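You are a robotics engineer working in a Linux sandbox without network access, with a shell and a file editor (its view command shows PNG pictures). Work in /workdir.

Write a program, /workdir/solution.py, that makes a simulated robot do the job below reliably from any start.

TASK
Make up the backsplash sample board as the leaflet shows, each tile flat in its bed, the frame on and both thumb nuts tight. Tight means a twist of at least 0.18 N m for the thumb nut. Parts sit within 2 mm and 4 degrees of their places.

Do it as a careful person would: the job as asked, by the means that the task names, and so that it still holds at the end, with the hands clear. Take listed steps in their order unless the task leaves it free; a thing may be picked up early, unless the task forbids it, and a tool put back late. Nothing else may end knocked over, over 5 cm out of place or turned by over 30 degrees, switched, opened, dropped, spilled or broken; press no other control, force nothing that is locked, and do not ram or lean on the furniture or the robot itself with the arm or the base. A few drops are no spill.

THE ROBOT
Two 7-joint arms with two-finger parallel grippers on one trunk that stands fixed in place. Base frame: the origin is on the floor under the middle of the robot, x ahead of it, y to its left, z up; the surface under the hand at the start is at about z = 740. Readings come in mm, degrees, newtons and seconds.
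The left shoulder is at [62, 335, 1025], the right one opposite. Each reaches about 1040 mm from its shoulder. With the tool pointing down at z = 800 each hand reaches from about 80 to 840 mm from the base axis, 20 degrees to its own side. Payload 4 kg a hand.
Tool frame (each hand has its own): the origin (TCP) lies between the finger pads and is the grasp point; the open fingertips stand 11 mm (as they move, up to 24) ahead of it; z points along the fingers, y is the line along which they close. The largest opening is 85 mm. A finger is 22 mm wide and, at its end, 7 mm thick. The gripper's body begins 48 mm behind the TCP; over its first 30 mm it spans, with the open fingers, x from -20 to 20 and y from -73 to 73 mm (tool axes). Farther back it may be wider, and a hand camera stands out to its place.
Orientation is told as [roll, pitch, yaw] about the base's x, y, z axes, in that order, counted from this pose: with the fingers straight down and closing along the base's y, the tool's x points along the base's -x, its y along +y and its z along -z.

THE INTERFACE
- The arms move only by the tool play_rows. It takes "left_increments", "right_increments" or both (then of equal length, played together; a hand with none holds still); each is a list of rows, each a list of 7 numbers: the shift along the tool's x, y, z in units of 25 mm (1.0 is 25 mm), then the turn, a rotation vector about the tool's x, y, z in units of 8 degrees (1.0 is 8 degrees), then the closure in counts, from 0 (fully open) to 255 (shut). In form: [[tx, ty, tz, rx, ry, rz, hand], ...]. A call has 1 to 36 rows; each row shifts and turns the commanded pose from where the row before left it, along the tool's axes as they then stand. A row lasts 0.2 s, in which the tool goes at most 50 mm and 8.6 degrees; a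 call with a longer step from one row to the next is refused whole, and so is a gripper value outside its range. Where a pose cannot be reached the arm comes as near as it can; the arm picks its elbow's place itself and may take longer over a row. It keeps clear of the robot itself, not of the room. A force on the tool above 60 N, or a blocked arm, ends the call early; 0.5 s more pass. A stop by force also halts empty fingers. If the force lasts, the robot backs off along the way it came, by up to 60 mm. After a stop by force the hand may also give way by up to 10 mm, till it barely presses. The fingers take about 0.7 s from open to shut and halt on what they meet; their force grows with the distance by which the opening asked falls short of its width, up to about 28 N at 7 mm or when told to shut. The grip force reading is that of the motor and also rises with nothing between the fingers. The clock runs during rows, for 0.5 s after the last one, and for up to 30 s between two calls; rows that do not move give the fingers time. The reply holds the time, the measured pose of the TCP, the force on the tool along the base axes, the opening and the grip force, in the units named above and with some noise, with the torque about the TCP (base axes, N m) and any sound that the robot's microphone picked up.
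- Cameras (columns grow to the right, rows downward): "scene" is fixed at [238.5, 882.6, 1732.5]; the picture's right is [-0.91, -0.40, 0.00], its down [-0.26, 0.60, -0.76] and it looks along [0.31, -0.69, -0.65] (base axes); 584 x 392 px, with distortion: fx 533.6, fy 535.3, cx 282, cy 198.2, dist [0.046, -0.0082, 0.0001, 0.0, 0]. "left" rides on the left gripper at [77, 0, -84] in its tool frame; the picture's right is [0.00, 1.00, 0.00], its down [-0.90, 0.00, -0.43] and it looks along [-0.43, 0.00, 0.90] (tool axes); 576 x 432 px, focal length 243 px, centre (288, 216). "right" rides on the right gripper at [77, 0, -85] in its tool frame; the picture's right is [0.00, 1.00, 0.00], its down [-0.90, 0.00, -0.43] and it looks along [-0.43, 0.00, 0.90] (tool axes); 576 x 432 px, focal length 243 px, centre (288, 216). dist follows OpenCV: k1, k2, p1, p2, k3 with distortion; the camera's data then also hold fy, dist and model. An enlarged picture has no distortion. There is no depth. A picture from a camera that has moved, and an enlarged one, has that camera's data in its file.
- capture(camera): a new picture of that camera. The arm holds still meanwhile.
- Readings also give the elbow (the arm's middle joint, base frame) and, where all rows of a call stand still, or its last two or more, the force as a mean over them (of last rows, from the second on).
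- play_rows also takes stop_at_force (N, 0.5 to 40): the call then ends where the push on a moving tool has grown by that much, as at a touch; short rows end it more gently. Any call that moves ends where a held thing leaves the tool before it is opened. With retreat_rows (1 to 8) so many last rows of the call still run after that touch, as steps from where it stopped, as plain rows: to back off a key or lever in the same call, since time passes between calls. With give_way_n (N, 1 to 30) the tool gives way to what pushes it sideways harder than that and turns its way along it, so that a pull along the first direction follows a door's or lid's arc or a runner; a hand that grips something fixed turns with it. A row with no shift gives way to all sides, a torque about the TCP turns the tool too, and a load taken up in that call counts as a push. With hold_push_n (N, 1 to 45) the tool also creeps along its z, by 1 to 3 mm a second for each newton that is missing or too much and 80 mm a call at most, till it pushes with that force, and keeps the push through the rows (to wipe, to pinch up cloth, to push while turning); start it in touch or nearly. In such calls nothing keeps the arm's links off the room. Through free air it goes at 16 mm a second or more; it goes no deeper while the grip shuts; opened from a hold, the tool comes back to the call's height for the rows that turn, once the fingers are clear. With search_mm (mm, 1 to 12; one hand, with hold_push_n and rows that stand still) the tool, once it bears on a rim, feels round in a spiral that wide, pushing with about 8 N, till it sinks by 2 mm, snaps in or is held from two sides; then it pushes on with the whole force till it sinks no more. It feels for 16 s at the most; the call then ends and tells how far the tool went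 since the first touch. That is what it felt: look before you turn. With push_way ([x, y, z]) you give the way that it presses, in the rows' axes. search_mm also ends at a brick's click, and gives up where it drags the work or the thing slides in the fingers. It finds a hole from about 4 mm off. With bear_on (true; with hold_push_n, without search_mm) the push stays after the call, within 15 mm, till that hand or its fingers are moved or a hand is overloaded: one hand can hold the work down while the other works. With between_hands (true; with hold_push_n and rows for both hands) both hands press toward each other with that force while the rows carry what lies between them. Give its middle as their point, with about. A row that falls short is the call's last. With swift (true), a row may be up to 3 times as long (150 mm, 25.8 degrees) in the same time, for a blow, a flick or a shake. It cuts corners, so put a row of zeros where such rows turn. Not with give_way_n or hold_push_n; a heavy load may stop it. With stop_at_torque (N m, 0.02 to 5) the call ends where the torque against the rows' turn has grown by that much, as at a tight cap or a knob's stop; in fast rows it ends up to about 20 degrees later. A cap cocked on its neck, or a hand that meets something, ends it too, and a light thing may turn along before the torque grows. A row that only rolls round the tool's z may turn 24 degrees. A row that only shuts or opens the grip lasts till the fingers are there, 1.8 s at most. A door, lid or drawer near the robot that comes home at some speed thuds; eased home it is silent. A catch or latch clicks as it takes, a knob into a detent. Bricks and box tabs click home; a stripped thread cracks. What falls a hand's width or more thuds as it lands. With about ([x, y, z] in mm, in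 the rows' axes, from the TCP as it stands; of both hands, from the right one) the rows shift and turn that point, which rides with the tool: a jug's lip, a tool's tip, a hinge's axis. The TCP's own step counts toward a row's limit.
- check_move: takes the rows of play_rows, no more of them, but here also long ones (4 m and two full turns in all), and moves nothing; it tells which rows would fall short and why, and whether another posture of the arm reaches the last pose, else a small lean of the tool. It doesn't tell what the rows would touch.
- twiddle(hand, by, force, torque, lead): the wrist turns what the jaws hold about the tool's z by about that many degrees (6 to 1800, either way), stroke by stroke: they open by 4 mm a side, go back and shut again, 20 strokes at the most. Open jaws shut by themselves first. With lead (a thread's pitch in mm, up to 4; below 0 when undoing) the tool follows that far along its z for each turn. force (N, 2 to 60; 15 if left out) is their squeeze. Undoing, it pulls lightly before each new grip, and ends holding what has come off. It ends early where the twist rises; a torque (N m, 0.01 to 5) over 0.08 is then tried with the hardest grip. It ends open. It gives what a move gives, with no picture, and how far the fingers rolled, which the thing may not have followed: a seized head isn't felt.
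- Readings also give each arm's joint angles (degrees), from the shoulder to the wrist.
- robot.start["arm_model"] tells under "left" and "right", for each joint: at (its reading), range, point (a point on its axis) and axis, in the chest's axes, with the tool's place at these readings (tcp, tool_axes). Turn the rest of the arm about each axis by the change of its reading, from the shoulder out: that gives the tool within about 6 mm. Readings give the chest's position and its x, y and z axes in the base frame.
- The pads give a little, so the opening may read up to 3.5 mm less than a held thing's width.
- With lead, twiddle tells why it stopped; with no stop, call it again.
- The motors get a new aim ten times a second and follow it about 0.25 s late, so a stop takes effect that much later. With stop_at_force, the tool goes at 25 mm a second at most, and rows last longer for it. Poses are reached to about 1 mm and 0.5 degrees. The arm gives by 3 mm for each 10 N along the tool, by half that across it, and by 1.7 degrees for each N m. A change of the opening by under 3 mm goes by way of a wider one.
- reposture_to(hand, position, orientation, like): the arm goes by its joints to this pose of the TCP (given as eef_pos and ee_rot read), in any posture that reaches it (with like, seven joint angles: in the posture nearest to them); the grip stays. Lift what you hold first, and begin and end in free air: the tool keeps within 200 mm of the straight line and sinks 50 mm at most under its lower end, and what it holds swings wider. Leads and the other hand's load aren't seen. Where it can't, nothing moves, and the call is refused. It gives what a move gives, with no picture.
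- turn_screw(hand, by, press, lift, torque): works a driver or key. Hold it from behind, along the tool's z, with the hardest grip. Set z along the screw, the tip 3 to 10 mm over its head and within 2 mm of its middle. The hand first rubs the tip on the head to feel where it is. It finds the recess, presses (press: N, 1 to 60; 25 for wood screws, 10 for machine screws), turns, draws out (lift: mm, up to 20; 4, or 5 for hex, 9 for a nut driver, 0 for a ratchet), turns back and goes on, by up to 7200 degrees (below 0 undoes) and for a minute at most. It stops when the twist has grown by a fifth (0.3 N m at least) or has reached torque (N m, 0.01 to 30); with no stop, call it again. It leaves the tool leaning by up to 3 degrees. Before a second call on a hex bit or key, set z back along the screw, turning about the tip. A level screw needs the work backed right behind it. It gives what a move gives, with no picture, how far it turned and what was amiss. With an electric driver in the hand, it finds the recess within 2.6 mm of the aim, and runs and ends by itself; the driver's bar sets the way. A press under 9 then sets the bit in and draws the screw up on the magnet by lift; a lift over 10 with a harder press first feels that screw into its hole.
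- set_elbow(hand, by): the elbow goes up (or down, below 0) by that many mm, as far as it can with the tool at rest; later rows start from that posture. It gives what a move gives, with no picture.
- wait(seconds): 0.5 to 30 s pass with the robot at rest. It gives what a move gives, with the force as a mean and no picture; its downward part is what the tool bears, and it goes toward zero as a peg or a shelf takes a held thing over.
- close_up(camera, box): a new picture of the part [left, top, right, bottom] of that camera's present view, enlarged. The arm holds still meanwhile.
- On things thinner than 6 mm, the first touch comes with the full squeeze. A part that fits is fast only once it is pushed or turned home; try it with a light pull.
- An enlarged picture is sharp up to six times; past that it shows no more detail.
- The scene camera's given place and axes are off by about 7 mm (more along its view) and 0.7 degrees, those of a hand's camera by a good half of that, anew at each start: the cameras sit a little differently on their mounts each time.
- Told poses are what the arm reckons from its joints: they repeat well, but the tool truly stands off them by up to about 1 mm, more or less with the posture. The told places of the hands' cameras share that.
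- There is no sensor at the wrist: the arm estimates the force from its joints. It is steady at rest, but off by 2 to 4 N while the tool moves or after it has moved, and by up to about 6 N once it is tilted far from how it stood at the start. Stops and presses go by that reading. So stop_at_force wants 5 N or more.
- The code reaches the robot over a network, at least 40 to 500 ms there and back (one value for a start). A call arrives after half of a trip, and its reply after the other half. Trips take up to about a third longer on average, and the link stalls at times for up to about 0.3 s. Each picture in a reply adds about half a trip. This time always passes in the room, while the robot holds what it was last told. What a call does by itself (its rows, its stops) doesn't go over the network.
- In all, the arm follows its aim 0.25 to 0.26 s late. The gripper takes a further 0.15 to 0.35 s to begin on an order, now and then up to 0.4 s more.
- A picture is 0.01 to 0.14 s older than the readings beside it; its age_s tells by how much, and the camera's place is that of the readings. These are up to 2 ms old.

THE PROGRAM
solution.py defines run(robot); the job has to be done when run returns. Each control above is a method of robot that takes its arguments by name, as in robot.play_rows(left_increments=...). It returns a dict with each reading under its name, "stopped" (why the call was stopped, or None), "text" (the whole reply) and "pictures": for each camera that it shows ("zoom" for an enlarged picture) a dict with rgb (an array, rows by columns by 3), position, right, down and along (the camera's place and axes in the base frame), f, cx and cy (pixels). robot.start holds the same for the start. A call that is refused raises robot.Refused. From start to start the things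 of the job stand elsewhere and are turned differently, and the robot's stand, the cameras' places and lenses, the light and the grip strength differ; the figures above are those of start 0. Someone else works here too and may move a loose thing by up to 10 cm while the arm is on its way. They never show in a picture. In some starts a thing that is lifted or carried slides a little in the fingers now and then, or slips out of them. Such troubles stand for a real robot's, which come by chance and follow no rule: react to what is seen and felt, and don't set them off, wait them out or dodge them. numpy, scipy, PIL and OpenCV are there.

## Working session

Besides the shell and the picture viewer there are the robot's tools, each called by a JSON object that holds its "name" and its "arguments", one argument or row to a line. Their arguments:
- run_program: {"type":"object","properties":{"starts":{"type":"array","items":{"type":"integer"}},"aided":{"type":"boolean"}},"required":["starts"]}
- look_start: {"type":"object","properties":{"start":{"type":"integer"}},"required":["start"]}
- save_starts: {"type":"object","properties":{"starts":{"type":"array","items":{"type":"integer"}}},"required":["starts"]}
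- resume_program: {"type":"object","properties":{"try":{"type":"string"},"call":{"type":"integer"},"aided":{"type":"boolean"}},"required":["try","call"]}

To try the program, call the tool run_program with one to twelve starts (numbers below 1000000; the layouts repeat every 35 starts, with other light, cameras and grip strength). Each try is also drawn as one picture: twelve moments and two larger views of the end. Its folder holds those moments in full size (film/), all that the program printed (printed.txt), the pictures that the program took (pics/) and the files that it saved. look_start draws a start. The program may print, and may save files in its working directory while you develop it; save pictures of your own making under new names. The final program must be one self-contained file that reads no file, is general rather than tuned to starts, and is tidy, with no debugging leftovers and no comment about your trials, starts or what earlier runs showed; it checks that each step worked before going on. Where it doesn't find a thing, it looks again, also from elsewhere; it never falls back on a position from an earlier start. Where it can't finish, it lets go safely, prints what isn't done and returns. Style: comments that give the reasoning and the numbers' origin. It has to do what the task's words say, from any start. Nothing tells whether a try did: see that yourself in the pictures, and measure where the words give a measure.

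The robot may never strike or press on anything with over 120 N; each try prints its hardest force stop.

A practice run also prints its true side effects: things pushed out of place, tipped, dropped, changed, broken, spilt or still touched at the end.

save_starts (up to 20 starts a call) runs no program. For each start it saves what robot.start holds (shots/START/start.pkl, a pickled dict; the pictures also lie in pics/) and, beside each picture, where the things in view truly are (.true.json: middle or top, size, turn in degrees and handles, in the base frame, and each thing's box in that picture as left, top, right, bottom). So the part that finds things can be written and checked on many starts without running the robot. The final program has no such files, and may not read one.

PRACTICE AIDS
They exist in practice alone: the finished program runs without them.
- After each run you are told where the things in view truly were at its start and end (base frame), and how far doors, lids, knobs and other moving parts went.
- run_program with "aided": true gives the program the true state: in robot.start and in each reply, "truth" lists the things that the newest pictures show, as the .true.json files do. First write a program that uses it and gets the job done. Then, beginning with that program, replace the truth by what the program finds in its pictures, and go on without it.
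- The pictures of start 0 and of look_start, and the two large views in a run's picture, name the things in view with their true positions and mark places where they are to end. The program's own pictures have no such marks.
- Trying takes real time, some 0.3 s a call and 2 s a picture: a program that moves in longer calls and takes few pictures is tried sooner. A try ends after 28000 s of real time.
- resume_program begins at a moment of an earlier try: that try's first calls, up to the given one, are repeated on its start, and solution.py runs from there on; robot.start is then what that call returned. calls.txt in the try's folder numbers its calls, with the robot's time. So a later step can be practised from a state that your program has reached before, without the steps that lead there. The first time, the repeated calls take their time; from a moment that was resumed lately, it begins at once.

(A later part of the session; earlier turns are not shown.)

```bash
cd /workdir && sed -n 331,800p src/f_job.py
```

```text
        hand.go(goal.raised(12), step=15)
        if hand.feel(goal.p[2]):
            hand.go(hand.aim.raised(0.8))
        self.close_on(hand, "board", width)
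        stopped = hand.play(hand.waypoints(hand.aim, hand.aim.shifted(shift), 5))
        hand.aim = hand.pose
        self.release(hand)
        if stopped:
            raise Trouble(f"the {hand.name} arm {stopped}")
        self.survey()

    # ------------------------------------------------------------ the leaflet's steps

    def hover(self, hand, step, heights):
        """Bring the load over its place, looking at both from each of these heights above it.

        Load and board are measured from the same camera pose, so that errors of the arm and the camera cancel.
        """
        self.carry(hand, self.home(step))
        for spread, height in zip((8, 2), heights):
            hand.go(self.tool_for(hand, self.home(step).raised(height)), step=10)
            load = Thing(hand.load.kind, hand.pose @ hand.held)
            views = [hand.look()] + ([hand.look(load.outline(14, load.height))] if load.kind != "frame" else [])
            self.measure_load(hand, views[-1])
            self.measure_board(hand, views, spread)
        return self.tool_for(hand, self.home(step))

    def lay_tile(self, hand, step):
        goal = self.hover(hand, step, (CARRY - TABLE - FLOOR, THICK + 3))
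        # The joints are too narrow for a finger: the tips stay just above the neighbours and the tile drops home.
        tips = min(goal([x, 0, tip_reach(hand.opening)])[2] for x in (-FINGER_WIDTH / 2, FINGER_WIDTH / 2))
        goal = goal.raised(max(0.0, self.home(step).p[2] + THICK + 0.5 - tips))
        hand.go(goal, step=3)
        hand.settle(goal, 0.15, 8)
        self.release(hand)

    def press(self, hand, point, yaw):
        """Touch a point with the shut fingertips; returns the height at which they bear."""
        tool = Pose(point + UP * tip_reach(0), tool_axes(yaw))
        hand.closure = SHUT
        hand.go(tool.raised(30), tool.raised(6), step=15)
        hand.feel(tool.p[2] - 7, expected=tool.p[2] + 1.5)
        return hand.tips

    def check_tile(self, step):
        """Look at the tile and press on it; if it rides on a rib, rub it about until it drops in."""
        kind, shape = step[0], SHAPES[step[0]]
        hands = self.reaching(self.home(step).p)
        hand = self.working if self.working in hands else hands[0]
        yaw = min(wrist_yaws(self.board.pose.yaw), key=lambda yaw: abs(yaw - yaw_and_lean(hand.aim.R)[0]))
        for attempt in range(4):
            stand = Pose(self.home(step).p + UP * 80, tool_axes(yaw))
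            if hand is self.working and gap_xy(hand.aim.p, stand.p) < 15:
                hand.closure = counts(60)
                hand.go(stand, step=25)
            else:
                self.travel(hand, stand, opening=60)
            views = [hand.look(), hand.look(Thing(kind, self.home(step)).outline(14, THICK))]
            self.measure_board(hand, views, 6, part_blocks(kind, self.home(step), 2))
            home = self.home(step)
            seated = locate(views[1:], home, shape, (0.8, 0.8, 0.5, 0.3, 0.3, 0.8))
            free = locate(views[1:], home.raised(2), shape, (7, 7, 5, 12, 7, 7))
            looks_seated = seated.support > 0.6 and seated.count > 0.85 * free.count
            if not looks_seated and free.support < 0.55:
                raise Trouble(f"the {kind} is not at its bed")
            tile = home if looks_seated else free.pose
            rise = self.press(hand, tile([0, 0, THICK]), yaw + wrap(tile.yaw - yaw, 180)) - (TABLE + FLOOR + THICK)
            if rise < -3:
                raise Trouble(f"the {kind}'s bed is empty")
            # On a rib its middle stands at least 2 mm high.
            if rise < (1.5 if looks_seated else 0.7):
                return hand.go(hand.aim.raised(40), step=20)
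            middle = hand.aim.shifted(at_height(home.p - tile.p, 0))
            middle = Pose(middle.p, rot_z(wrap(home.yaw - tile.yaw, 180)) @ middle.R)
            # The arm lags 1 to 2 mm behind its aim against the friction, so the spiral is wider than the play.
            spiral = [Pose(middle.p + heading(36 * k) * min(0.15 * k, 2.5 + 0.5 * attempt), rot_z(1.5 * np.sin(0.9 * k)) @ middle.R)
                      for k in range(28)]
            hand.play((hand.waypoints(hand.aim, middle, 1.5, 2, ease=False) + spiral + [middle])[:36], hold_push_n=7)
            hand.aim = hand.pose
            hand.go(hand.aim.raised(20), step=10)
        raise Trouble(f"the {kind} does not go down in its bed")

    def frame_grip(self, frame, hand):
        """A grip and tool yaw with which the hand can both pick up the frame and put it on."""
        for grip in self.layout.free_grips(frame, hand):
            for yaw in wrist_yaws(frame.pose.yaw):
                for turn in (0, 180):
                    place = self.home(FRAME_STEP) @ flat([0, 0, 0], turn)
                    if in_reach(hand, place(grip.p)) and abs(wrap(yaw + place.yaw - frame.pose.yaw - 180)) <= WINDOW:
                        return grip, yaw
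        return None

    def put_frame(self, hand, step):
        for _ in range(3):
            goal = self.hover(hand, step, (CARRY - TABLE - BEARER, STUD - BEARER + 6))
            hand.go(goal.raised(STUD - BEARER + 2), step=4)
            hand.settle(goal.raised(STUD - BEARER + 2), 0.2, 6)
            hand.feel(goal.p[2] - 2)
            self.check_grip(hand, "frame", BAR_WIDTH)
            self.measure_load(hand, hand.look())
            # Once both holes are past the studs' pointed ends, the frame can only slide down them.
            holes = (hand.pose @ hand.held)([[STUD_X, 0, 0], [-STUD_X, 0, 0]])
            if holes[:, 2].max() < TABLE + STUD - 6:
                return self.release(hand)
        raise Trouble("the frame does not go on the studs")

    def check_frame(self, step):
        """See that the frame lies on its bearers, and press it down where it stands up."""
        for _ in range(4):
            hand = self.working or self.reaching(self.board.pose.p)[0]
            self.travel(hand, self.over(hand, self.board.pose.p, TABLE + 170, 180), opening=85)
            view = hand.look()
            self.measure_board(hand, [view], 8, part_blocks("frame", self.home(step), 3))
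            fit = locate([view], self.home(step).raised(4), SHAPES["frame"], (4, 4, 10, 8, 5, 2))
            off = self.home(step).offset_to(fit.pose)
            if fit.support < 0.5 or np.abs(off[[0, 1, 5]]).max() > 2.5:
                raise Trouble("the frame is not on the studs")
            spots = fit.pose([[x, y, HEIGHTS["frame"]] for x in (-100, 0, 100) for y in (BAR_Y, -BAR_Y)])
            rises = spots[:, 2] - self.home(step).p[2] - HEIGHTS["frame"]
            if rises.max() < 2.5:
                return
            reached = [any(in_reach(hand, spot) for hand in self.hands) for spot in spots]
            spot = spots[np.where(reached, rises, -np.inf).argmax()]
            hand = self.reaching(spot)[0]
            self.travel(hand, Pose(at_height(spot, TRAVEL), tool_axes(180)), opening=0)
            self.press(hand, spot, 180)
            hand.feel(TABLE + BEARER + HEIGHTS["frame"] + tip_reach(0) - 3)
        raise Trouble("the frame does not go down on its bearers")

    def put_nut(self, hand, step):
        self.tight = False
        tip = STUD - home_of(step).p[2]
        for _ in range(3):
            goal = self.hover(hand, step, (tip + 12, tip + 5)).raised(tip)
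            hand.go(goal.raised(2), step=4)
            hand.settle(goal.raised(2), 0.25, 6)
            hand.feel(goal.p[2] - 12, step=1)
            # On the stud's pointed end the nut sinks some 4 mm before the thread stops it.
            if hand.pose.p[2] > goal.p[2] - 2:
                hand.play([hand.aim] * 3, hold_push_n=8, search_mm=3)
                hand.aim = hand.pose
            self.check_grip(hand, "nut", hand.load.width)
            if hand.pose.p[2] < goal.p[2] - 2:
                hand.load = None
                return self.screw(hand)
        raise Trouble("the nut does not go on the stud")

    def screw(self, hand):
        """Run the nut in the jaws down: some 7 turns, of which a call makes up to 3."""
        for _ in range(6):
            hand.reading = self.robot.twiddle(hand=hand.name, by=1800, force=15, torque=TIGHT, lead=PITCH)
            stopped = hand.reading["stopped"]
            if stopped:
                self.tight = "rose to the torque" in stopped
                break
        hand.aim, hand.closure = hand.pose, counts(40)
        hand.go(hand.aim.raised(45), step=12)

    def check_nut(self, step):
        """A nut is done when it has taken the twist and is seen to lie on the frame; a cocked one stops higher."""
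        hand = self.reaching(self.home(step).p)[0]
        hand = self.working if self.working in self.reaching(self.home(step).p) else hand
        for _ in range(3):
            self.travel(hand, Pose(self.home(step).p + UP * 70, tool_axes(180)), opening=40)
            nut = Thing("nut", self.home(step))
            views = [hand.look(), hand.look(np.r_[nut.outline(12), nut.outline(12, 26)])]
            self.measure_board(hand, views[:1], 8, part_blocks("nut", self.home(step).raised(5), 6))
            fit = locate(views[1:], self.home(step).raised(4), SHAPES["nut"], (1, 1, 8, 4, 4, 0))
            if fit.support < 0.5:
                raise Trouble("the nut is not on the stud")
            rise = fit.pose.p[2] - self.home(step).p[2]
            if self.tight and rise < 2:
                return
            goal = Pose(self.home(step).p + UP * (max(rise, 0) + nut.height - GRIP_DEPTHS["nut"] + tip_reach(26)), tool_axes(180))
            hand.go(goal.raised(12), step=15)
            hand.settle(goal.raised(12))
            hand.feel(goal.p[2])
            if self.tight:
                hand.reading = self.robot.twiddle(hand=hand.name, by=-360, force=25, lead=-PITCH)
            self.screw(hand)
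        raise Trouble("the nut does not run down")

    # ------------------------------------------------------------ the loop

    def advance(self, step):
        """Do the one thing that the step needs next."""
        kind, layout = step[0], self.layout
        put, check = {"frame": (self.put_frame, self.check_frame), "nut": (self.put_nut, self.check_nut)}.get(
            kind, (self.lay_tile, self.check_tile))
        if self.set_down == step and self.check_due:
            self.check_due = False
            check(step)
            self.done.append(step)
            layout.parts = [part for part in layout.parts if part.kind != kind or gap_xy(part.pose.p, self.home(step).p) > 20]
            return
        self.check_due = True
        strays = [part for part in layout.parts if not part.on_table and part.kind != kind]
        if strays:
            return self.clear_away(strays, [])
        shift, blockers = layout.plan_board(self.needs())
        if blockers:
            return self.clear_away(blockers, swept(self.board, shift))
        if shift is not None:
            return self.pull_board(shift)
        parts = [part for part in layout.parts if part.kind == kind]
        if not parts:
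            raise Trouble(f"no {kind} is in sight")
        if kind == "frame":
            part, hand = parts[0], self.reaching(parts[0].pose.p)[0]
            grip = self.frame_grip(part, hand)
            if not grip:
                return self.drag(part, [hand], [])
        else:
            takers = self.reaching(self.home(step).p)
            # Of like parts, one that has dropped on the board comes first, then the one that is easiest to get.
            part = min(parts, key=lambda part: (part.on_table, not self.able(part), not set(self.able(part)) & set(takers),
                                                gap_xy(part.pose.p, self.board.pose.p)))
            able = self.able(part)
            if not able:
                return self.drag(part, takers, [])
            if not set(able) & set(takers):
                return self.relocate(part, able + takers, [])
            hand = next(hand for hand in takers if hand in able)
            grip = (min(layout.free_grips(part, hand), key=lambda grip: abs(wrap((part.pose @ grip).yaw, 180))),)
        self.pick(hand, part, *grip)
        self.set_down = None
        put(hand, step)
        self.set_down = step

    def let_go(self):
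        """Put what is held back where it came from, and lift the hand off the work."""
        hand = self.working
        if hand is None:
            return
        hand.aim = hand.pose
        try:
            if hand.load:
                self.check_grip(hand, hand.load.kind, hand.load.width)
                try:
                    self.lower(hand, hand.load.pose)
                except self.failures:
                    hand.feel(TABLE + tip_reach(hand.opening))
        except self.failures:
            pass
        self.release(hand)

    def run(self):
        troubles, surveyed = [], False
        for hand in self.hands:
            self.park(hand)
        for _ in range(MOST_ACTIONS):
            ahead = [step for step in STEPS if step not in self.done]
            if not ahead or len(troubles) >= MOST_TROUBLES:
                break
            try:
                if not surveyed:
                    self.survey()
                    surveyed = True
                self.advance(ahead[0])
            except self.failures as trouble:
                print(f"Working on the {name_of(ahead[0])}: {trouble}. Looking again.")
                troubles.append(trouble)
                surveyed = False
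                self.let_go()
        if self.working:
            self.park(self.working)
        ahead = [name_of(step) for step in STEPS if step not in self.done]
        print("Not done: " + "; ".join(ahead) if ahead else "The board is made up: ten tiles, the frame, both nuts tight.")


def run(robot):
    Job(robot).run()
```

```bash
cd /workdir && cat src/c_edges.py src/d_survey.py src/dev.py
```

```text
# ---------------------------------------------------------------- measuring a pose by its edges

def contrast(slope):
    """The size of a change of colour; a change of hue counts more than one of brightness, which shadows cause too."""
    grey = slope.mean(-1)
    return np.sqrt(grey ** 2 + 2 * ((slope - grey[..., None]) ** 2).sum(-1))


class Profiles:
    """How strongly the picture changes across each visible piece of a shape, near where it is expected."""

    def __init__(self, view, pose, shape, reach, blocks=(), held=False):
        points, halves, outs = pose(shape.points), shape.halves @ pose.R.T, shape.outs @ pose.R.T
        eye = view.camera.p
        upper, lower = (((eye - points) * (face @ pose.R.T)).sum(1) > 0 for face in (shape.upper, shape.lower))
        uv = view.project(points)
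        along = (view.project(points + halves) - view.project(points - halves)) / 2
        normal = along[:, ::-1] * [1, -1] / np.maximum(np.linalg.norm(along, axis=1, keepdims=True), 1e-6)
        normal *= np.sign(((view.project(points + outs) - uv) * normal).sum(1))[:, None]
        # A crease that lies within 2.5 pixels of the next edge cannot be told from it.
        crease = upper & lower
        seen = upper & ~(crease & (((view.project(pose(shape.nexts)) - uv) * normal).sum(1) < 2.5))
        seen &= view.inside(uv - along, 4) & view.inside(uv + along, 4)
        for block in list(blocks) + gripper_blocks(view.tool, view.opening, held):
            seen &= ~(block.hides(eye, points - halves) | block.hides(eye, points + halves))
        self.view, self.index = view, np.flatnonzero(seen)
        if not seen.any():
            return
        self.local, self.uv, self.normal, self.crease = shape.points[seen], uv[seen], normal[seen], crease[seen]
        self.scale = view.f / view.camera.inverse()(points[seen])[:, 2]
        self.step = 0.5 if reach * self.scale.max() < 30 else 1.0
        half = int(np.ceil((reach * self.scale.max() + 3) / self.step))
        self.offsets = np.arange(-half, half + 1) * self.step
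        lines = self.uv[:, None] + along[seen][:, None] * np.linspace(-1, 1, 9)[None, :, None]
        grid = (lines[:, :, None] + self.normal[:, None, None] * self.offsets[None, None, :, None]).astype(np.float32)
        colours = cv2.remap(view.tones, grid.reshape(-1, len(self.offsets), 2), None, cv2.INTER_LINEAR,
                            borderMode=cv2.BORDER_REPLICATE).reshape(len(self.uv), 9, -1, 3).mean(1)
        slope = np.gradient(colours, self.step, axis=1)
        self.change = np.where(shape.white[seen, None], np.maximum(-slope.mean(2), 0), contrast(slope))

    def shift(self, pose, camera=None):
        """How many pixels each piece lies outside where it was expected, for another pose."""
        return ((self.view.project(pose(self.local), camera) - self.uv) * self.normal).sum(1)

    def rates(self, pose):
        return np.array([self.shift(pose.nudged(q * 0.1)) - self.shift(pose) for q in np.eye(6)]).T * 10

    def peaks(self, reach):
        """The strongest edge within reach of each piece: its offset in pixels and its weight."""
        near = np.abs(self.offsets) <= np.maximum(reach * self.scale, 1.3)[:, None]
        k = np.clip(np.where(near, self.change, -1).argmax(1), 1, len(self.offsets) - 2)
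        a, b, c = (self.change[np.arange(len(k)), k + i] for i in (-1, 0, 1))
        found = (b >= a) & (b >= c) & (b > 1.5)
        offset = self.offsets[k] + self.step * np.clip(0.5 * (a - c) / np.minimum(a - 2 * b + c, -1e-6), -1, 1)
        return offset, found * np.minimum(1, b / 8) ** 0.5 * np.where(self.crease, 0.7, 1.0)


def profiles(views, pose, shape, reach, blocks=(), held=False):
    return [p for p in (Profiles(view, pose, shape, reach, blocks, held) for view in views) if len(p.index)]


def search(views, pose, shape, spread, blocks=(), held=False):
    """The pose within +-spread (mm, degrees) at which the edges fit best: a swarm of trials, coarse to fine."""
    spread = np.maximum(np.array(spread, float), 1e-3)
    radius = np.linalg.norm(shape.points[:, :2], axis=1).max()
    reach = np.linalg.norm(spread[:3]) + np.radians(np.linalg.norm(spread[3:] * [0.4, 0.6, 1])) * radius
    seen = profiles(views, pose, shape, reach, blocks, held)
    if not seen:
        return pose
    rates = [p.rates(pose) for p in seen]
    moves = np.concatenate([r / p.scale[:, None] for r, p in zip(rates, seen)])
    random = np.random.default_rng(0)
    trials = random.uniform(-spread, spread, (8000, 6))
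    blur = max(reach / 12, 0.3)
    while True:
        score = np.zeros(len(trials), np.float32)
        for p, rate in zip(seen, rates):
            width = blur * np.median(p.scale) / p.step
            strength = np.sqrt(p.change).astype(np.float32) * np.where(p.crease, 0.55, 1.0).astype(np.float32)[:, None]
            strength = cv2.GaussianBlur(cv2.dilate(strength, np.ones((1, 2 * int(width / 2) + 1))), (0, 1), max(0.5, 0.7 * width))
            columns = np.clip(np.rint(trials @ rate.T / p.step).astype(int) + len(p.offsets) // 2, 0, len(p.offsets) - 1)
            score += strength[np.arange(len(strength)), columns].sum(1)
        score *= 1 - 0.01 * ((trials / spread) ** 2).sum(1)
        best = trials[np.argsort(-score)[:60]]
        if blur < 0.16:
            return pose.nudged(best[0])
        cloud = np.linalg.cholesky(np.linalg.inv(moves.T @ moves / len(moves) / (0.6 * blur) ** 2 + np.diag((spread / 3) ** -2.0)))
        trials = np.clip(np.r_[best, np.repeat(best, 40, 0) + random.normal(size=(2400, 6)) @ cloud.T], -spread, spread)
        blur *= 0.6


class Fit:
    """A measured pose; support is the share of the visible outline that agrees with it, sides that of its worst side."""

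    def __init__(self, pose, support=0.0, count=0, sigma=None, sides=0.0):
        self.pose, self.support, self.count, self.sides = pose, support, count, sides
        self.sigma = np.full(6, np.inf) if sigma is None else sigma


def refine(views, pose, shape, freedom, blocks=(), held=False, expected=None):
    """Least-squares pose from the edges; freedom gives the spread allowed about the expected pose."""
    freedom = np.maximum(np.array(freedom, float), 1e-3)
    expected = expected or pose
    for reach in (0.6, 0.45, 0.4):
        seen = profiles(views, pose, shape, reach, blocks, held)
        if not seen:
            return Fit(pose)
        offset, weight = (np.concatenate(column) for column in zip(*[p.peaks(reach) for p in seen]))
        scale = np.concatenate([p.scale for p in seen])
        noise = np.hypot(0.3, 0.05 * scale)
        rates = np.concatenate([p.rates(pose) for p in seen])
        q, pull = np.zeros(6), pose.offset_to(expected)
        for width in (4, 3, 2, 2):
            trust = (weight / noise) ** 2 / (1 + ((offset - rates @ q) / noise / width) ** 2) ** 2
            normal = rates.T @ (rates * trust[:, None]) + np.diag(freedom ** -2.0)
            q = np.linalg.solve(normal, rates.T @ (trust * offset) + pull / freedom ** 2)
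        pose = pose.nudged(q)
    good = (weight > 0.3) & (np.abs(offset - rates @ q) < np.maximum(0.9, 0.25 * scale))
    outline = ~np.concatenate([p.crease for p in seen])
    outs = np.concatenate([shape.outs[p.index] for p in seen])
    sides = [(outs @ heading(a) > 0.7) for a in (0, 90, 180, 270)]
    shares = [min(1.0, good[side].sum() / (side & outline).sum()) for side in sides if (side & outline).sum() > 1]
    return Fit(pose, float(good[outline].mean()) if outline.any() else 0.0, int(good.sum()),
               np.sqrt(np.diag(np.linalg.inv(normal))), min(shares, default=0.0))


def locate(views, pose, shape, spread, blocks=(), held=False):
    spread = np.array(spread, float)
    found = search(views, pose, shape, spread, blocks, held)
    if np.abs(pose.offset_to(found)).max() > 2.5:
        found = search(views, found, shape, np.minimum(spread, 2.0), blocks, held)
    return refine(views, found, shape, spread * 0.7, blocks, held, expected=pose)


def fit_mount(views, board, blocks):
    """The camera's true place on the hand, and the board's, from views of the ribs at several turns."""
    mount = MOUNT
    for spread in ((16, 16, 16, 1.2, 1.2, 3), (2.5, 2.5, 3, 0.6, 0.6, 0.8)):
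        marks = []
        for view in views:
            view.camera = view.tool @ mount
            fit = locate([view], board, GRID, spread, blocks)
            if fit.support > 0.5:
                marks += [(p, *p.peaks(0.6)) for p in profiles([view], fit.pose, GRID, 0.6, blocks)]
        if len(marks) < 2:
            break

        def misses(q):
            pose, fixed = board.nudged(np.r_[q[:2], 0, 0, 0, q[2]]), MOUNT.nudged(q[3:])
            # The last terms hold the mount to the errors that the robot's data allow it.
            return np.concatenate([((p.shift(pose, p.view.tool @ fixed) - offset) * weight / p.scale)[weight > 0]
                                   for p, offset, weight in marks] + [q[3:] / [4, 4, 6, 0.4, 0.4, 0.4] * 2])

        q = least_squares(misses, np.zeros(9), loss="soft_l1", f_scale=0.5).x
        mount, board, miss = MOUNT.nudged(q[3:]), board.nudged(np.r_[q[:2], 0, 0, 0, q[2]]), np.median(np.abs(misses(q)))
    if len(marks) < len(views) or miss > 0.6:
        raise Trouble("the views of the board do not agree")
    return mount, board


# ---------------------------------------------------------------- finding the parts on the table

CELL = 2.0                          # mm; about what the survey pictures resolve
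CORNER = np.array([420.0, -880.0])  # the map covers all that the arms can reach in front of the robot
CELLS = (320, 880)
BINS = 16                           # directions in which edges are told apart
# Each material beside the grey table, which cancels the light and the camera's cast:
# log of the brightness ratio and its tolerance, log of the red/blue ratio and its tolerance.
LOOKS = {"frame": (-0.8, 0.6, 0.45, 0.4), "travertine": (0.25, 0.2, 0.27, 0.15), "amber": (-0.7, 0.35, 1.17, 0.35),
         "black": (-1.35, 0.45, -0.05, 0.25), "marble": (0.35, 0.25, 0.1, 0.15), "nut": (-0.3, 1.0, 1.3, 0.9),
         "slate": (-0.1, 0.2, -0.12, 0.1)}


def material(kind):
    return kind.split()[-1]


def cell_of(points):
    index = np.rint((np.asarray(points)[..., :2] - CORNER) / CELL).astype(int)
    return np.clip(index[..., 0], 0, CELLS[0] - 1), np.clip(index[..., 1], 0, CELLS[1] - 1)


def convex_cover(rows, columns):
    hull = cv2.convexHull(np.c_[columns, rows].astype(np.int32))
    return cv2.fillConvexPoly(np.zeros(CELLS, np.uint8), hull, 1) > 0


def footprint(thing, margin=0.0):
    return convex_cover(*cell_of(thing.outline(margin)))


class Plan:
    """The survey pictures joined into one view from above, true to scale at the height z."""

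    def __init__(self, views, z):
        self.z = z
        places = np.dstack([CORNER + CELL * np.stack(np.indices(CELLS), -1), np.full(CELLS, z)])
        self.rgb = np.zeros(CELLS + (3,), np.float32)
        self.source = np.full(CELLS, -1)
        slopes = np.zeros((2,) + self.rgb.shape, np.float32)
        nearest = np.full(CELLS, np.inf)
        for number, view in enumerate(views):
            uv = view.project(places).astype(np.float32)
            off = np.where(view.inside(uv, 4), gap_xy(places, view.middle_at(z)), np.inf)
            taken = off < nearest
            for block in gripper_blocks(view.tool, view.opening):
                taken[taken] = ~block.hides(view.camera.p, places[taken])
            nearest[taken], self.source[taken] = off[taken], number
            self.rgb[taken] = cv2.remap(view.rgb, uv, None, cv2.INTER_LINEAR)[taken]
            # Slopes are taken picture by picture, so that the seams make no edges.
            slopes[:, taken] = np.array(np.gradient(cv2.remap(view.tones, uv, None, cv2.INTER_LINEAR), axis=(0, 1)))[:, taken]
        change = np.array([contrast(slopes[0] * np.float32(np.cos(a)) + slopes[1] * np.float32(np.sin(a)))
                           for a in np.arange(BINS) * np.pi / BINS])
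        strongest = change.max(0)
        # An edge counts up to 1, mostly in its own direction, and may lie a cell or two off.
        self.edges = [cv2.blur(cv2.dilate(c / (c + 5) * (c / (strongest + 1e-3)) ** 4, np.ones((3, 3))), (3, 3)) for c in change]
        # Plain ground: stretches without edges that are larger than the largest tile (1250 cells).
        smooth = ((cv2.blur(strongest, (3, 3)) < 3) & (self.source >= 0)).astype(np.uint8)
        _, self.patches, stats, _ = cv2.connectedComponentsWithStats(cv2.morphologyEx(smooth, cv2.MORPH_OPEN, np.ones((3, 3))),
                                                                     connectivity=4)
        self.plain = (stats[:, cv2.CC_STAT_AREA] > 1500)[self.patches] & (self.patches > 0)
        self.plain_cells = np.argwhere(self.plain[::3, ::3]) * 3

    def match(self, shape, yaws):
        """For each cell, how well the shape's top outline fits there, and at which yaw; the worst side weighs most."""
        pad = 100
        edges = [np.pad(edge, pad) for edge in self.edges]
        points, outs = shape.points[shape.on_top], shape.outs[shape.on_top]
        facing = np.arctan2(outs[:, 1], outs[:, 0])
        side_of = np.rint(facing / (np.pi / 2)).astype(int) % 4
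        best, turn = np.zeros(CELLS, np.float32), np.zeros(CELLS, np.float32)
        for yaw in yaws:
            sides = np.zeros((4,) + CELLS, np.float32)
            steps = np.rint(points @ rot_z(yaw).T / CELL).astype(int) + pad
            bins = np.rint((facing + np.radians(yaw)) / np.pi * BINS).astype(int) % BINS
            for (i, j, _), k, side in zip(steps, bins, side_of):
                sides[side] += edges[k][i:i + CELLS[0], j:j + CELLS[1]]
            sides /= np.bincount(side_of).astype(np.float32)[:, None, None]
            score = np.sqrt(np.maximum(sides.mean(0) * sides.min(0), 0))
            turn[score > best] = yaw
            best = np.maximum(best, score)
        return cv2.blur(best, (3, 3)), turn

    def candidates(self, shape, yaws, most, within=True):
        """The best separate matches, as (score, pose of the shape)."""
        score, turn = self.match(shape, yaws)
        score *= within
        found = []
        for _ in range(most):
            i, j = np.unravel_index(score.argmax(), CELLS)
            place = np.r_[CORNER + CELL * np.array([i, j]), self.z - shape.points[:, 2].max()]
            found.append((float(score[i, j]), flat(place, turn[i, j])))
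            cv2.circle(score, (int(j), int(i)), 8, 0, -1)
        return found

    def unlikeness(self, thing):
        """How far the face of a supposed part is from its material's colour, and from being even."""
        face = footprint(thing, -4) & (self.source >= 0)
        if thing.kind == "frame":
            face &= ~footprint(Thing("opening", thing.pose, (204, 158)))
        if face.sum() < 10 or not len(self.plain_cells):
            return 1.0
        source = np.bincount(self.source[face]).argmax()
        colours = np.log(self.rgb[face & (self.source == source)] + 4)
        away = np.linalg.norm(self.plain_cells - cell_of(thing.pose.p), axis=1) + 200 * (self.source[tuple(self.plain_cells.T)] != source)
        ground = np.log(np.median(self.rgb[tuple(self.plain_cells[np.argsort(away)[:200]].T)], 0) + 4)
        colour = np.median(colours, 0)
        uneven = np.percentile(np.abs(colours - colour).max(1), 70)
        light, light_range, warmth, warmth_range = LOOKS[material(thing.kind)]
        colour -= ground
        return (0.05 * ((colour.mean() - light) / light_range) ** 2 + 0.05 * ((colour[0] - colour[2] - warmth) / warmth_range) ** 2
                + 0.3 * max(0.0, uneven - (0.5 if thing.kind == "nut" else 0.2)))

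    def rated(self, kind, within):
        """Supposed parts of a kind with their ratings."""
        yaws = [0] if kind == "nut" else range(0, 180, 2 if kind == "frame" else 4)
        things = [(score, Thing(kind, pose)) for score, pose in self.candidates(SHAPES[kind], yaws, 50, within) if score > 0.4]
        return [(score - self.unlikeness(thing), thing) for score, thing in things]

    def table_top(self, things):
        """The bare table and what lies under the things: the plain ground that reaches in between them."""
        between = convex_cover(*cell_of(np.concatenate([thing.outline(-12) for thing in things])))
        top = np.isin(self.patches, np.unique(self.patches[between & self.plain]))
        # In deep shade the table's end may not show, so nothing beyond the outermost things counts.
        hull = convex_cover(*np.nonzero((top | between) & between.any(0)))
        for thing in things:
            top |= footprint(thing, 20)  # with its shadow
        return (cv2.morphologyEx(top.astype(np.uint8), cv2.MORPH_CLOSE, np.ones((9, 9))) > 0) & hull


def find_parts(views, board, kinds, placed, doubts):
    """The loose parts of these kinds, and the table top. A part that is missing there is sought on the board.

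    placed are the parts that are built in; doubts are supposed parts that a close look did not bear out.
    """
    def take(plan, kind, within, apart_from):
        # The leaflet stands at the back and pictures the parts, so what lies far back counts for less.
        rated = [(rating - 0.1 * sum(doubt.kind == kind and gap_xy(doubt.pose.p, thing.pose.p) < 6 for doubt in doubts)
                  - 0.002 * max(0.0, thing.pose.p[0] - 900), thing) for rating, thing in plan.rated(kind, within)]
        for rating, thing in sorted(rated, key=lambda pair: -pair[0]):
            # True parts rate 0.55 to 0.85, chance likenesses in the room mostly under 0.4.
            if rating > 0.45 and missing(kind) and all(thing.gap(other) > -5 for other in found + apart_from
                                                       if other.kind != "frame"):
                found.append(thing)

    def missing(kind):
        return kinds.count(kind) > sum(thing.kind == kind for thing in found)

    found = []
    low, high = Plan(views, TABLE + THICK), None
    # Parts lie on plain ground, which rules out the leaflet's pictures and the clutter beyond.
    ground = (cv2.blur(low.plain.astype(np.float32), (71, 71)) > 0.1) & ~footprint(board)
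    for kind in sorted(set(kinds), key=lambda kind: (list(LOOKS).index(material(kind)), -SIZES[kind][0])):
        take(low, kind, ground, [board])
        if missing(kind):
            # On the ribs a tile's top is 28 mm over the table, on other tiles 34 mm.
            high = high or Plan(views, TABLE + 31)
            within = footprint(board, 30)
            for thing in placed:
                if thing.kind == kind:
                    within &= ~footprint(Thing(kind, thing.pose, (12, 12)))
            take(high, kind, within, [])
    return found, Plan(views, TABLE).table_top(found + [board])


# ======== development only: logging wrappers
import pickle, time, traceback, functools
LOG = open('log.txt', 'w')
np.set_printoptions(suppress=True, linewidth=220)
DEV = dict(t=0, call=0, n=0, job=None, truth=None, ctx=[], views=[])
def log(*a): print(f"[{DEV['call']} {DEV['t']:.0f}s]" + ' ' * len(DEV['ctx']), *a, file=LOG, flush=True)
def P(p): return f'{np.round(p.p,1).tolist()} y{p.yaw:.1f} t{p.tilt:.1f}'
def show(x):
    if isinstance(x, Hand): return x.name
    if isinstance(x, Thing): return f'{x.kind}@{np.round(x.pose.p).astype(int).tolist()}/{x.pose.yaw:.0f}'
    if isinstance(x, Pose): return P(x)
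    if isinstance(x, View): return f'v{x.n}'
    if isinstance(x, Block): return 'b'
    if isinstance(x, np.ndarray): return str(np.round(x, 1).tolist())
    if isinstance(x, (list, tuple)): return '[' + ','.join(show(v) for v in x[:4]) + ('..' if len(x) > 4 else '') + ']'
    if isinstance(x, float): return f'{x:.2f}'
    return str(x)
class Spy:
    def __init__(s, r): s.r = r; s.Refused = r.Refused; s.start = r.start
    def __getattr__(s, k):
        def f(**kw):
            out = getattr(s.r, k)(**kw); DEV['call'] += 1; DEV['t'] = out.get('time', DEV['t'])
            if 'truth' in out and k in ('capture', 'close_up'): DEV['truth'] = out['truth']
            extra = [l for l in out['text'].split('\n') if not l.startswith(('left_', 'right_', 'chest', 'time', 'stopped in', 'left joints', 'right joints'))] if k in ('play_rows', 'twiddle') else []
            if k == 'twiddle' or extra or (out.get('stopped') and 'changed by as much' not in out['stopped']):
                h = DEV['job'].working; n = h.name if h else 'left'
                log('!', k, out[n + '_eef_pos'], out[n + '_opening'], (out.get('stopped') or '')[:150], ' | '.join(extra)[:250])
            return out
        return f
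def trace(cls, name, after=None):
    f = getattr(cls, name)
    def g(*a, **k):
        if after is None: log('>', name, *[show(x) for x in a[1:]])
        DEV['ctx'].append(name)
        try: r = f(*a, **k)
        except Trouble as t:
            if not hasattr(t, 'said'): t.said = 1; log('TROUBLE', t)
            raise
        finally: DEV['ctx'].pop()
        if after: after(r, *a)
        return r
    setattr(cls, name, g)
for n in 'survey pick relocate drag pull_board lay_tile check_tile put_frame check_frame put_nut check_nut screw let_go'.split(): trace(Job, n)
trace(Job, 'survey', lambda r, j: log('found', show(j.board), *[show(p) for p in j.layout.parts]))
trace(Job, 'calibrate', lambda r, j, h: log('mount', h.name, np.round(MOUNT.offset_to(h.mount), 2), P(j.board.pose)))
trace(Job, 'press', lambda r, j, h, *a: log('press', round(r - 764, 2)))
trace(Job, 'pick', lambda r, j, h, p, *a: log('picked ground', round(p.pose.p[2] - 740, 2), 'o', h.opening, 'held', np.round(h.held.p, 2), 'j', h.reading[h.name + '_joint angles']))
trace(Hand, 'settle', lambda r, h, goal, *a: a and a[0] < .3 and log('settled', np.round(goal.offset_to(h.pose), 2)))
trace(Hand, 'feel', lambda r, h, lowest, *a: DEV['ctx'][-1] in ('put_frame', 'put_nut', 'drag', 'pull_board', 'relocate') and log('feel', r, round(h.pose.p[2] - lowest, 1)))
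_look = Hand.look
def look(h, *a):
    v = _look(h, *a); v.n = DEV['n']; DEV['n'] += 1; j = DEV['job']; T = lambda p: p and (p.p, p.R)
    d = dict(tag='/'.join(DEV['ctx']), hand=h.name, rgb=v.rgb, f=v.f, centre=v.centre, tool=T(v.tool), camera=T(v.camera), opening=v.opening, truth=DEV['truth'],
             board=T(j.board and j.board.pose), done=list(j.done), load=h.load and h.load.kind, held=T(h.held), call=DEV['call'])
    d['rgb'] = cv2.imencode('.png', d['rgb'])[1]
    pickle.dump(d, open('views.pk', 'ab'))
    return v
Hand.look = look
_locate = locate
def locate(views, pose, shape, spread, blocks=(), held=False):
    f = _locate(views, pose, shape, spread, blocks, held)
    name = [k for k, s in SHAPES.items() if s is shape] or ['board']
    if 'calibrate' not in DEV['ctx']:
        log('fit', name[0], 'H' if held else '', show(views), spread[0], np.round(pose.offset_to(f.pose), 2), f's{f.support:.2f} w{f.sides:.2f} n{f.count}', np.round(f.sigma[[0, 1, 2, 5]], 2))
    return f
def note_truth(r, j, step):
    if DEV['truth']:
        h = j.home(step).p; t = min([t for t in DEV['truth'] if 'board' not in t['name'] and ('frame' in t['name']) == (step[0] == 'frame')], key=lambda t: gap_xy(t['centre'], h))
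        log('TRUTH', step, t['foot_top_z'], t['tilt'], np.round(np.array(t['centre'][:2]) - h[:2], 1))
for n in ('check_tile', 'check_frame', 'check_nut'): trace(Job, n, note_truth)
def run(robot):
    DEV['job'] = job = Job(Spy(robot)); t0 = time.process_time()
    try: job.run()
    except Exception: log(traceback.format_exc()); print('CRASH', traceback.format_exc()[-400:])
    log('END cpu', round(time.process_time() - t0))
```

```bash
cd /workdir && cat tl.py lay.py && python3 t9.py 0
```

```text
# dev loader
import glob,pickle,json,sys,time
for f in sorted(glob.glob('/workdir/src/[a-z]_*.py')): exec(compile(open(f).read(),f,'exec'))
def mkview(d,mount=None):
    tool=Pose(*d['tool']); m=mount or (tool.inverse()@Pose(*d['camera']))
    v=View(dict(rgb=d['rgb'],f=d['f'],cx=d['centre'][0]+.5,cy=d['centre'][1]+.5),tool,m,d['opening']); v.tag=d['tag']; v.d=d
    return v
def load(run,mount=None): return [mkview(d,mount) for d in pickle.load(open(glob.glob(f'/workdir/runs/{run}/views.pkl')[0],'rb'))]
def canvas(v,k=2): return cv2.resize(v.rgb[:,:,::-1],None,fx=k,fy=k,interpolation=cv2.INTER_CUBIC)
def dl(im,v,a,b,col,k=2):
    u=(v.project(np.array([a,b]))+.5)*k-.5
    if abs(u).max()<1e4: cv2.line(im,tuple(int(x*16) for x in u[0]),tuple(int(x*16) for x in u[1]),col,1,cv2.LINE_AA,4)
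def dshape(im,v,pose,sh,col=(0,0,255),k=2):
    for p,h in zip(sh.points,sh.halves): dl(im,v,pose(p-h*.5),pose(p+h*.5),col,k)
def dblock(im,v,b,col=(0,255,0),k=2):
    for s in itertools.product((1,-1),repeat=3):
        for i in range(3):
            if s[i]>0:
                t=np.array(s);t[i]=-1;dl(im,v,b.pose(b.half*s),b.pose(b.half*t),col,k)
def tile_ims(ims,cols,out):
    ims=list(ims)
    while len(ims)%cols: ims.append(ims[0]*0)
    cv2.imwrite(out,np.vstack([np.hstack(ims[i:i+cols]) for i in range(0,len(ims),cols)]))
def P(p): return f'{np.round(p.p,2).tolist()} yaw {p.yaw:.2f} tilt {p.tilt:.2f}'
np.set_printoptions(suppress=True,linewidth=200)
S11=(2,5,8,14,20,26,27,31,34,56)
def truth11(s): return pickle.load(open(f'runs/011_start{s}/truth.pkl','rb'))
def tp(t): return flat([*t['centre'][:2],t['foot_top_z'][0]],t['yaw'])
def S(f,ref): return f'{np.round(ref.offset_to(f.pose),2)} s{f.support:.2f} w{f.sides:.2f} n{f.count} {np.round(f.sigma[[0,1,2,5]],2)}'
def resid(v,pose,sh,bl=(),held=False,reach=.6,key=None):
    p=Profiles(v,pose,sh,reach,bl,held);o,w=p.peaks(reach);o=o/p.scale;out={}
    for k in np.flatnonzero(w>.3):
        i=p.index[k];out.setdefault(key(sh.points[i],sh.outs[i],p.crease[k]),[]).append(o[k])
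    return {k:(len(x),round(float(np.median(x)),2)) for k,x in sorted(out.items())}
def load11(s):
    M=pickle.load(open('mounts11.pkl','rb'));V=load(f'011_start{s}')
    for v in V: v.camera=v.tool@Pose(*M[s,v.d['hand']])
    return V
import json,pickle,numpy as np,cv2,sys
def things(s):
    th={}
    for c in ['scene','left','right']:
        for t in json.load(open(f'/workdir/shots/{s}/pics/000_{c}.true.json'))['things']:
            th[(t['name'],tuple(t['centre']))]=t
    return list(th.values())
if __name__=='__main__':
  ims=[]
  for s in range(int(sys.argv[1]),int(sys.argv[2])):
    k=0.34
    im=np.full((int(680*k),int(1500*k),3),255,np.uint8)
    def uv(x,y): return (int((750-y)*k*16),int((1100-x)*k*16))
    for sy in (335,-335): cv2.circle(im,uv(62,sy),int(722*k*16),(200,200,255),1,cv2.LINE_AA,4)
    for t in things(s):
        l,w=t['size'][:2];a=np.radians(t['yaw']);c=np.array(t['centre'][:2])
        R=np.array([[np.cos(a),-np.sin(a)],[np.sin(a),np.cos(a)]])
        p=[c+R@[i*l/2,j*w/2] for i,j in((1,1),(1,-1),(-1,-1),(-1,1))]
        n=t['name'];col=(0,0,0) if 'board' in n else (0,100,160) if 'frame' in n else (0,160,200) if 'nut' in n else (200,0,0) if 'strip' in n or 'trav' in n else (0,160,0)
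        cv2.polylines(im,[np.array([uv(*q) for q in p])],True,col,1,cv2.LINE_AA,4)
        if 'board' in n: cv2.line(im,uv(*p[1]),uv(*p[2]),(0,0,255),2,cv2.LINE_AA,4)
    cv2.putText(im,str(s),(3,14),0,.5,(0,0,0));cv2.rectangle(im,(0,0),im.shape[1::-1],(0,0,0))
    ims.append(im)
  while len(ims)%3: ims.append(ims[0]*0)
  cv2.imwrite('pics/lay.png',np.vstack([np.hstack(ims[i:i+3]) for i in range(0,len(ims),3)]))
0 RRRRRRRRd(tr30)Rd(tr151)RLLd(nu153)hR 0 0.1s
1 eB[-48, 0]RRd(sl76)RRRRRRRd(tr170)RLLhR 48 0.2s
2 eB[-56, -8]Rd(tr40)RRRRRRRd(tr170)Rd(tr201)RLLhR 57 0.2s
3 eeB[-80, -16]TROUBLE there is no room to put the travertine down 82 0.3s
4 B[-24, -16]TROUBLE there is no room to put the travertine down 29 0.1s
5 eTROUBLE there is no room to draw the nut nearer 0 0.2s
6 eeB[-24, -56]RRd(sl64)Rd(sh70)RRRRRRd(tr102)RLTROUBLE there is no room to bring the board within reach 61 0.3s
7 B[-32, -8]eehLRhLRRd(ma20)hLRRRd(tr120)RLL- 33 0.3s
8 eeB[-40, 0]LLLed(sh85)hLLhLLd(me149)LhLd(tr41)hLLLL 40 0.4s
9 B[-40, -8]TROUBLE there is no room to put the travertine down 41 0.1s
10 eB[-64, -16]TROUBLE there is no room to put the travertine down 66 0.2s
11 eB[-40, -8]TROUBLE there is no room to put the travertine down 41 0.1s
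12 eeB[-48, -8]eehLRhLLRhLRRd(tr61)Rd(tr72)RLLL 49 0.5s
13 B[-64, 16]TROUBLE there is no room to put the travertine down 66 0.1s
14 TROUBLE there is no room to draw the frame nearer 0 0.0s
15 eB[-88, 0]eehLRhLRRhLd(tr70)d(lo94)RRRRLLL 88 0.4s
16 eB[-24, -8]RRRRRRRRRd(tr139)RLLd(nu42)hR 25 0.2s
17 B[-24, 16]hLhLhLd(tr50)d(sh180)LLhLhLLhLd(tr36)RLLL 29 0.3s
18 eB[-64, 0]TROUBLE there is no room to put the travertine down 64 0.1s
19 B[-16, 16]hLhLRd(sh100)hLhLd(ma60)RhLLRd(tr143)LLTROUBLE there is no room to bring the board within reach 23 0.3s
20 B[-24, 56]hLd(tr41)hLhLLLhLhLLd(tr184)hLd(tr143)hLLLL 61 0.3s
21 B[-16, -16]RRd(sl170)RRRRRRRd(tr92)RLTROUBLE there is no room to bring the board within reach 23 0.1s
22 eeB[-32, -128]RRRd(tr71)d(sh228)RRRed(lo67)RRRd(tr200)RLTROUBLE there is no room to bring the board within reach 132 0.4s
23 eB[-32, -24]TROUBLE there is no room to put the travertine down 40 0.1s
24 eB[-32, -16]TROUBLE there is no room to put the travertine down 36 0.1s
25 eeB[-64, 0]TROUBLE there is no room to put the travertine down 64 0.2s
26 Rd(tr136)RRd(sh255)RRRRRd(tr22)Rd(tr182)RLhRhR 0 0.1s
27 B[-24, 8]ehLRLd(sh175)LLhLhLhLd(tr117)Ld(tr224)LLTROUBLE there is no room to bring the board within reach 25 0.3s
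28 eB[-24, 0]RRRRRRRRd(tr92)Rd(tr110)RLLd(nu120)hR 24 0.2s
29 eeB[-48, 0]TROUBLE there is no room to put the travertine down 48 0.3s
30 eeB[-56, -16]Rd(tr40)RRRRRRRd(tr150)Rd(tr72)RLLhR 58 0.3s
31 eeB[-64, 32]ehLhLLLLhLhLLd(tr152)Ld(tr120)RLLd(nu89)L 72 0.4s
32 eB[-16, 16]ehLhLhLLLhLd(lo226)LLd(tr61)hLd(tr42)RLLL 23 0.4s
33 B[-48, 24]eehLRhLTROUBLE there is no room to draw the short black nearer 54 0.4s
34 eeB[-72, -8]Rd(tr157)RRRRRRRd(tr136)Rd(tr130)RLhRd(nu36)hR 72 0.3s
```

View /workdir/start0/pics/000_scene.png

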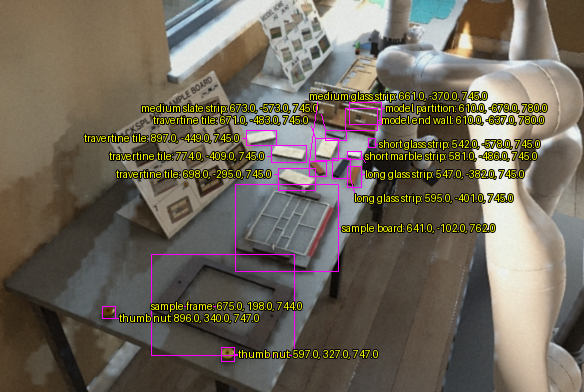

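```bash
cd /workdir && python3 lay.py 0 18 && cp pics/lay.png pics/lay_a.png && python3 lay.py 18 35 && cp pics/lay.png pics/lay_b.png
```

```text
(no output)
```

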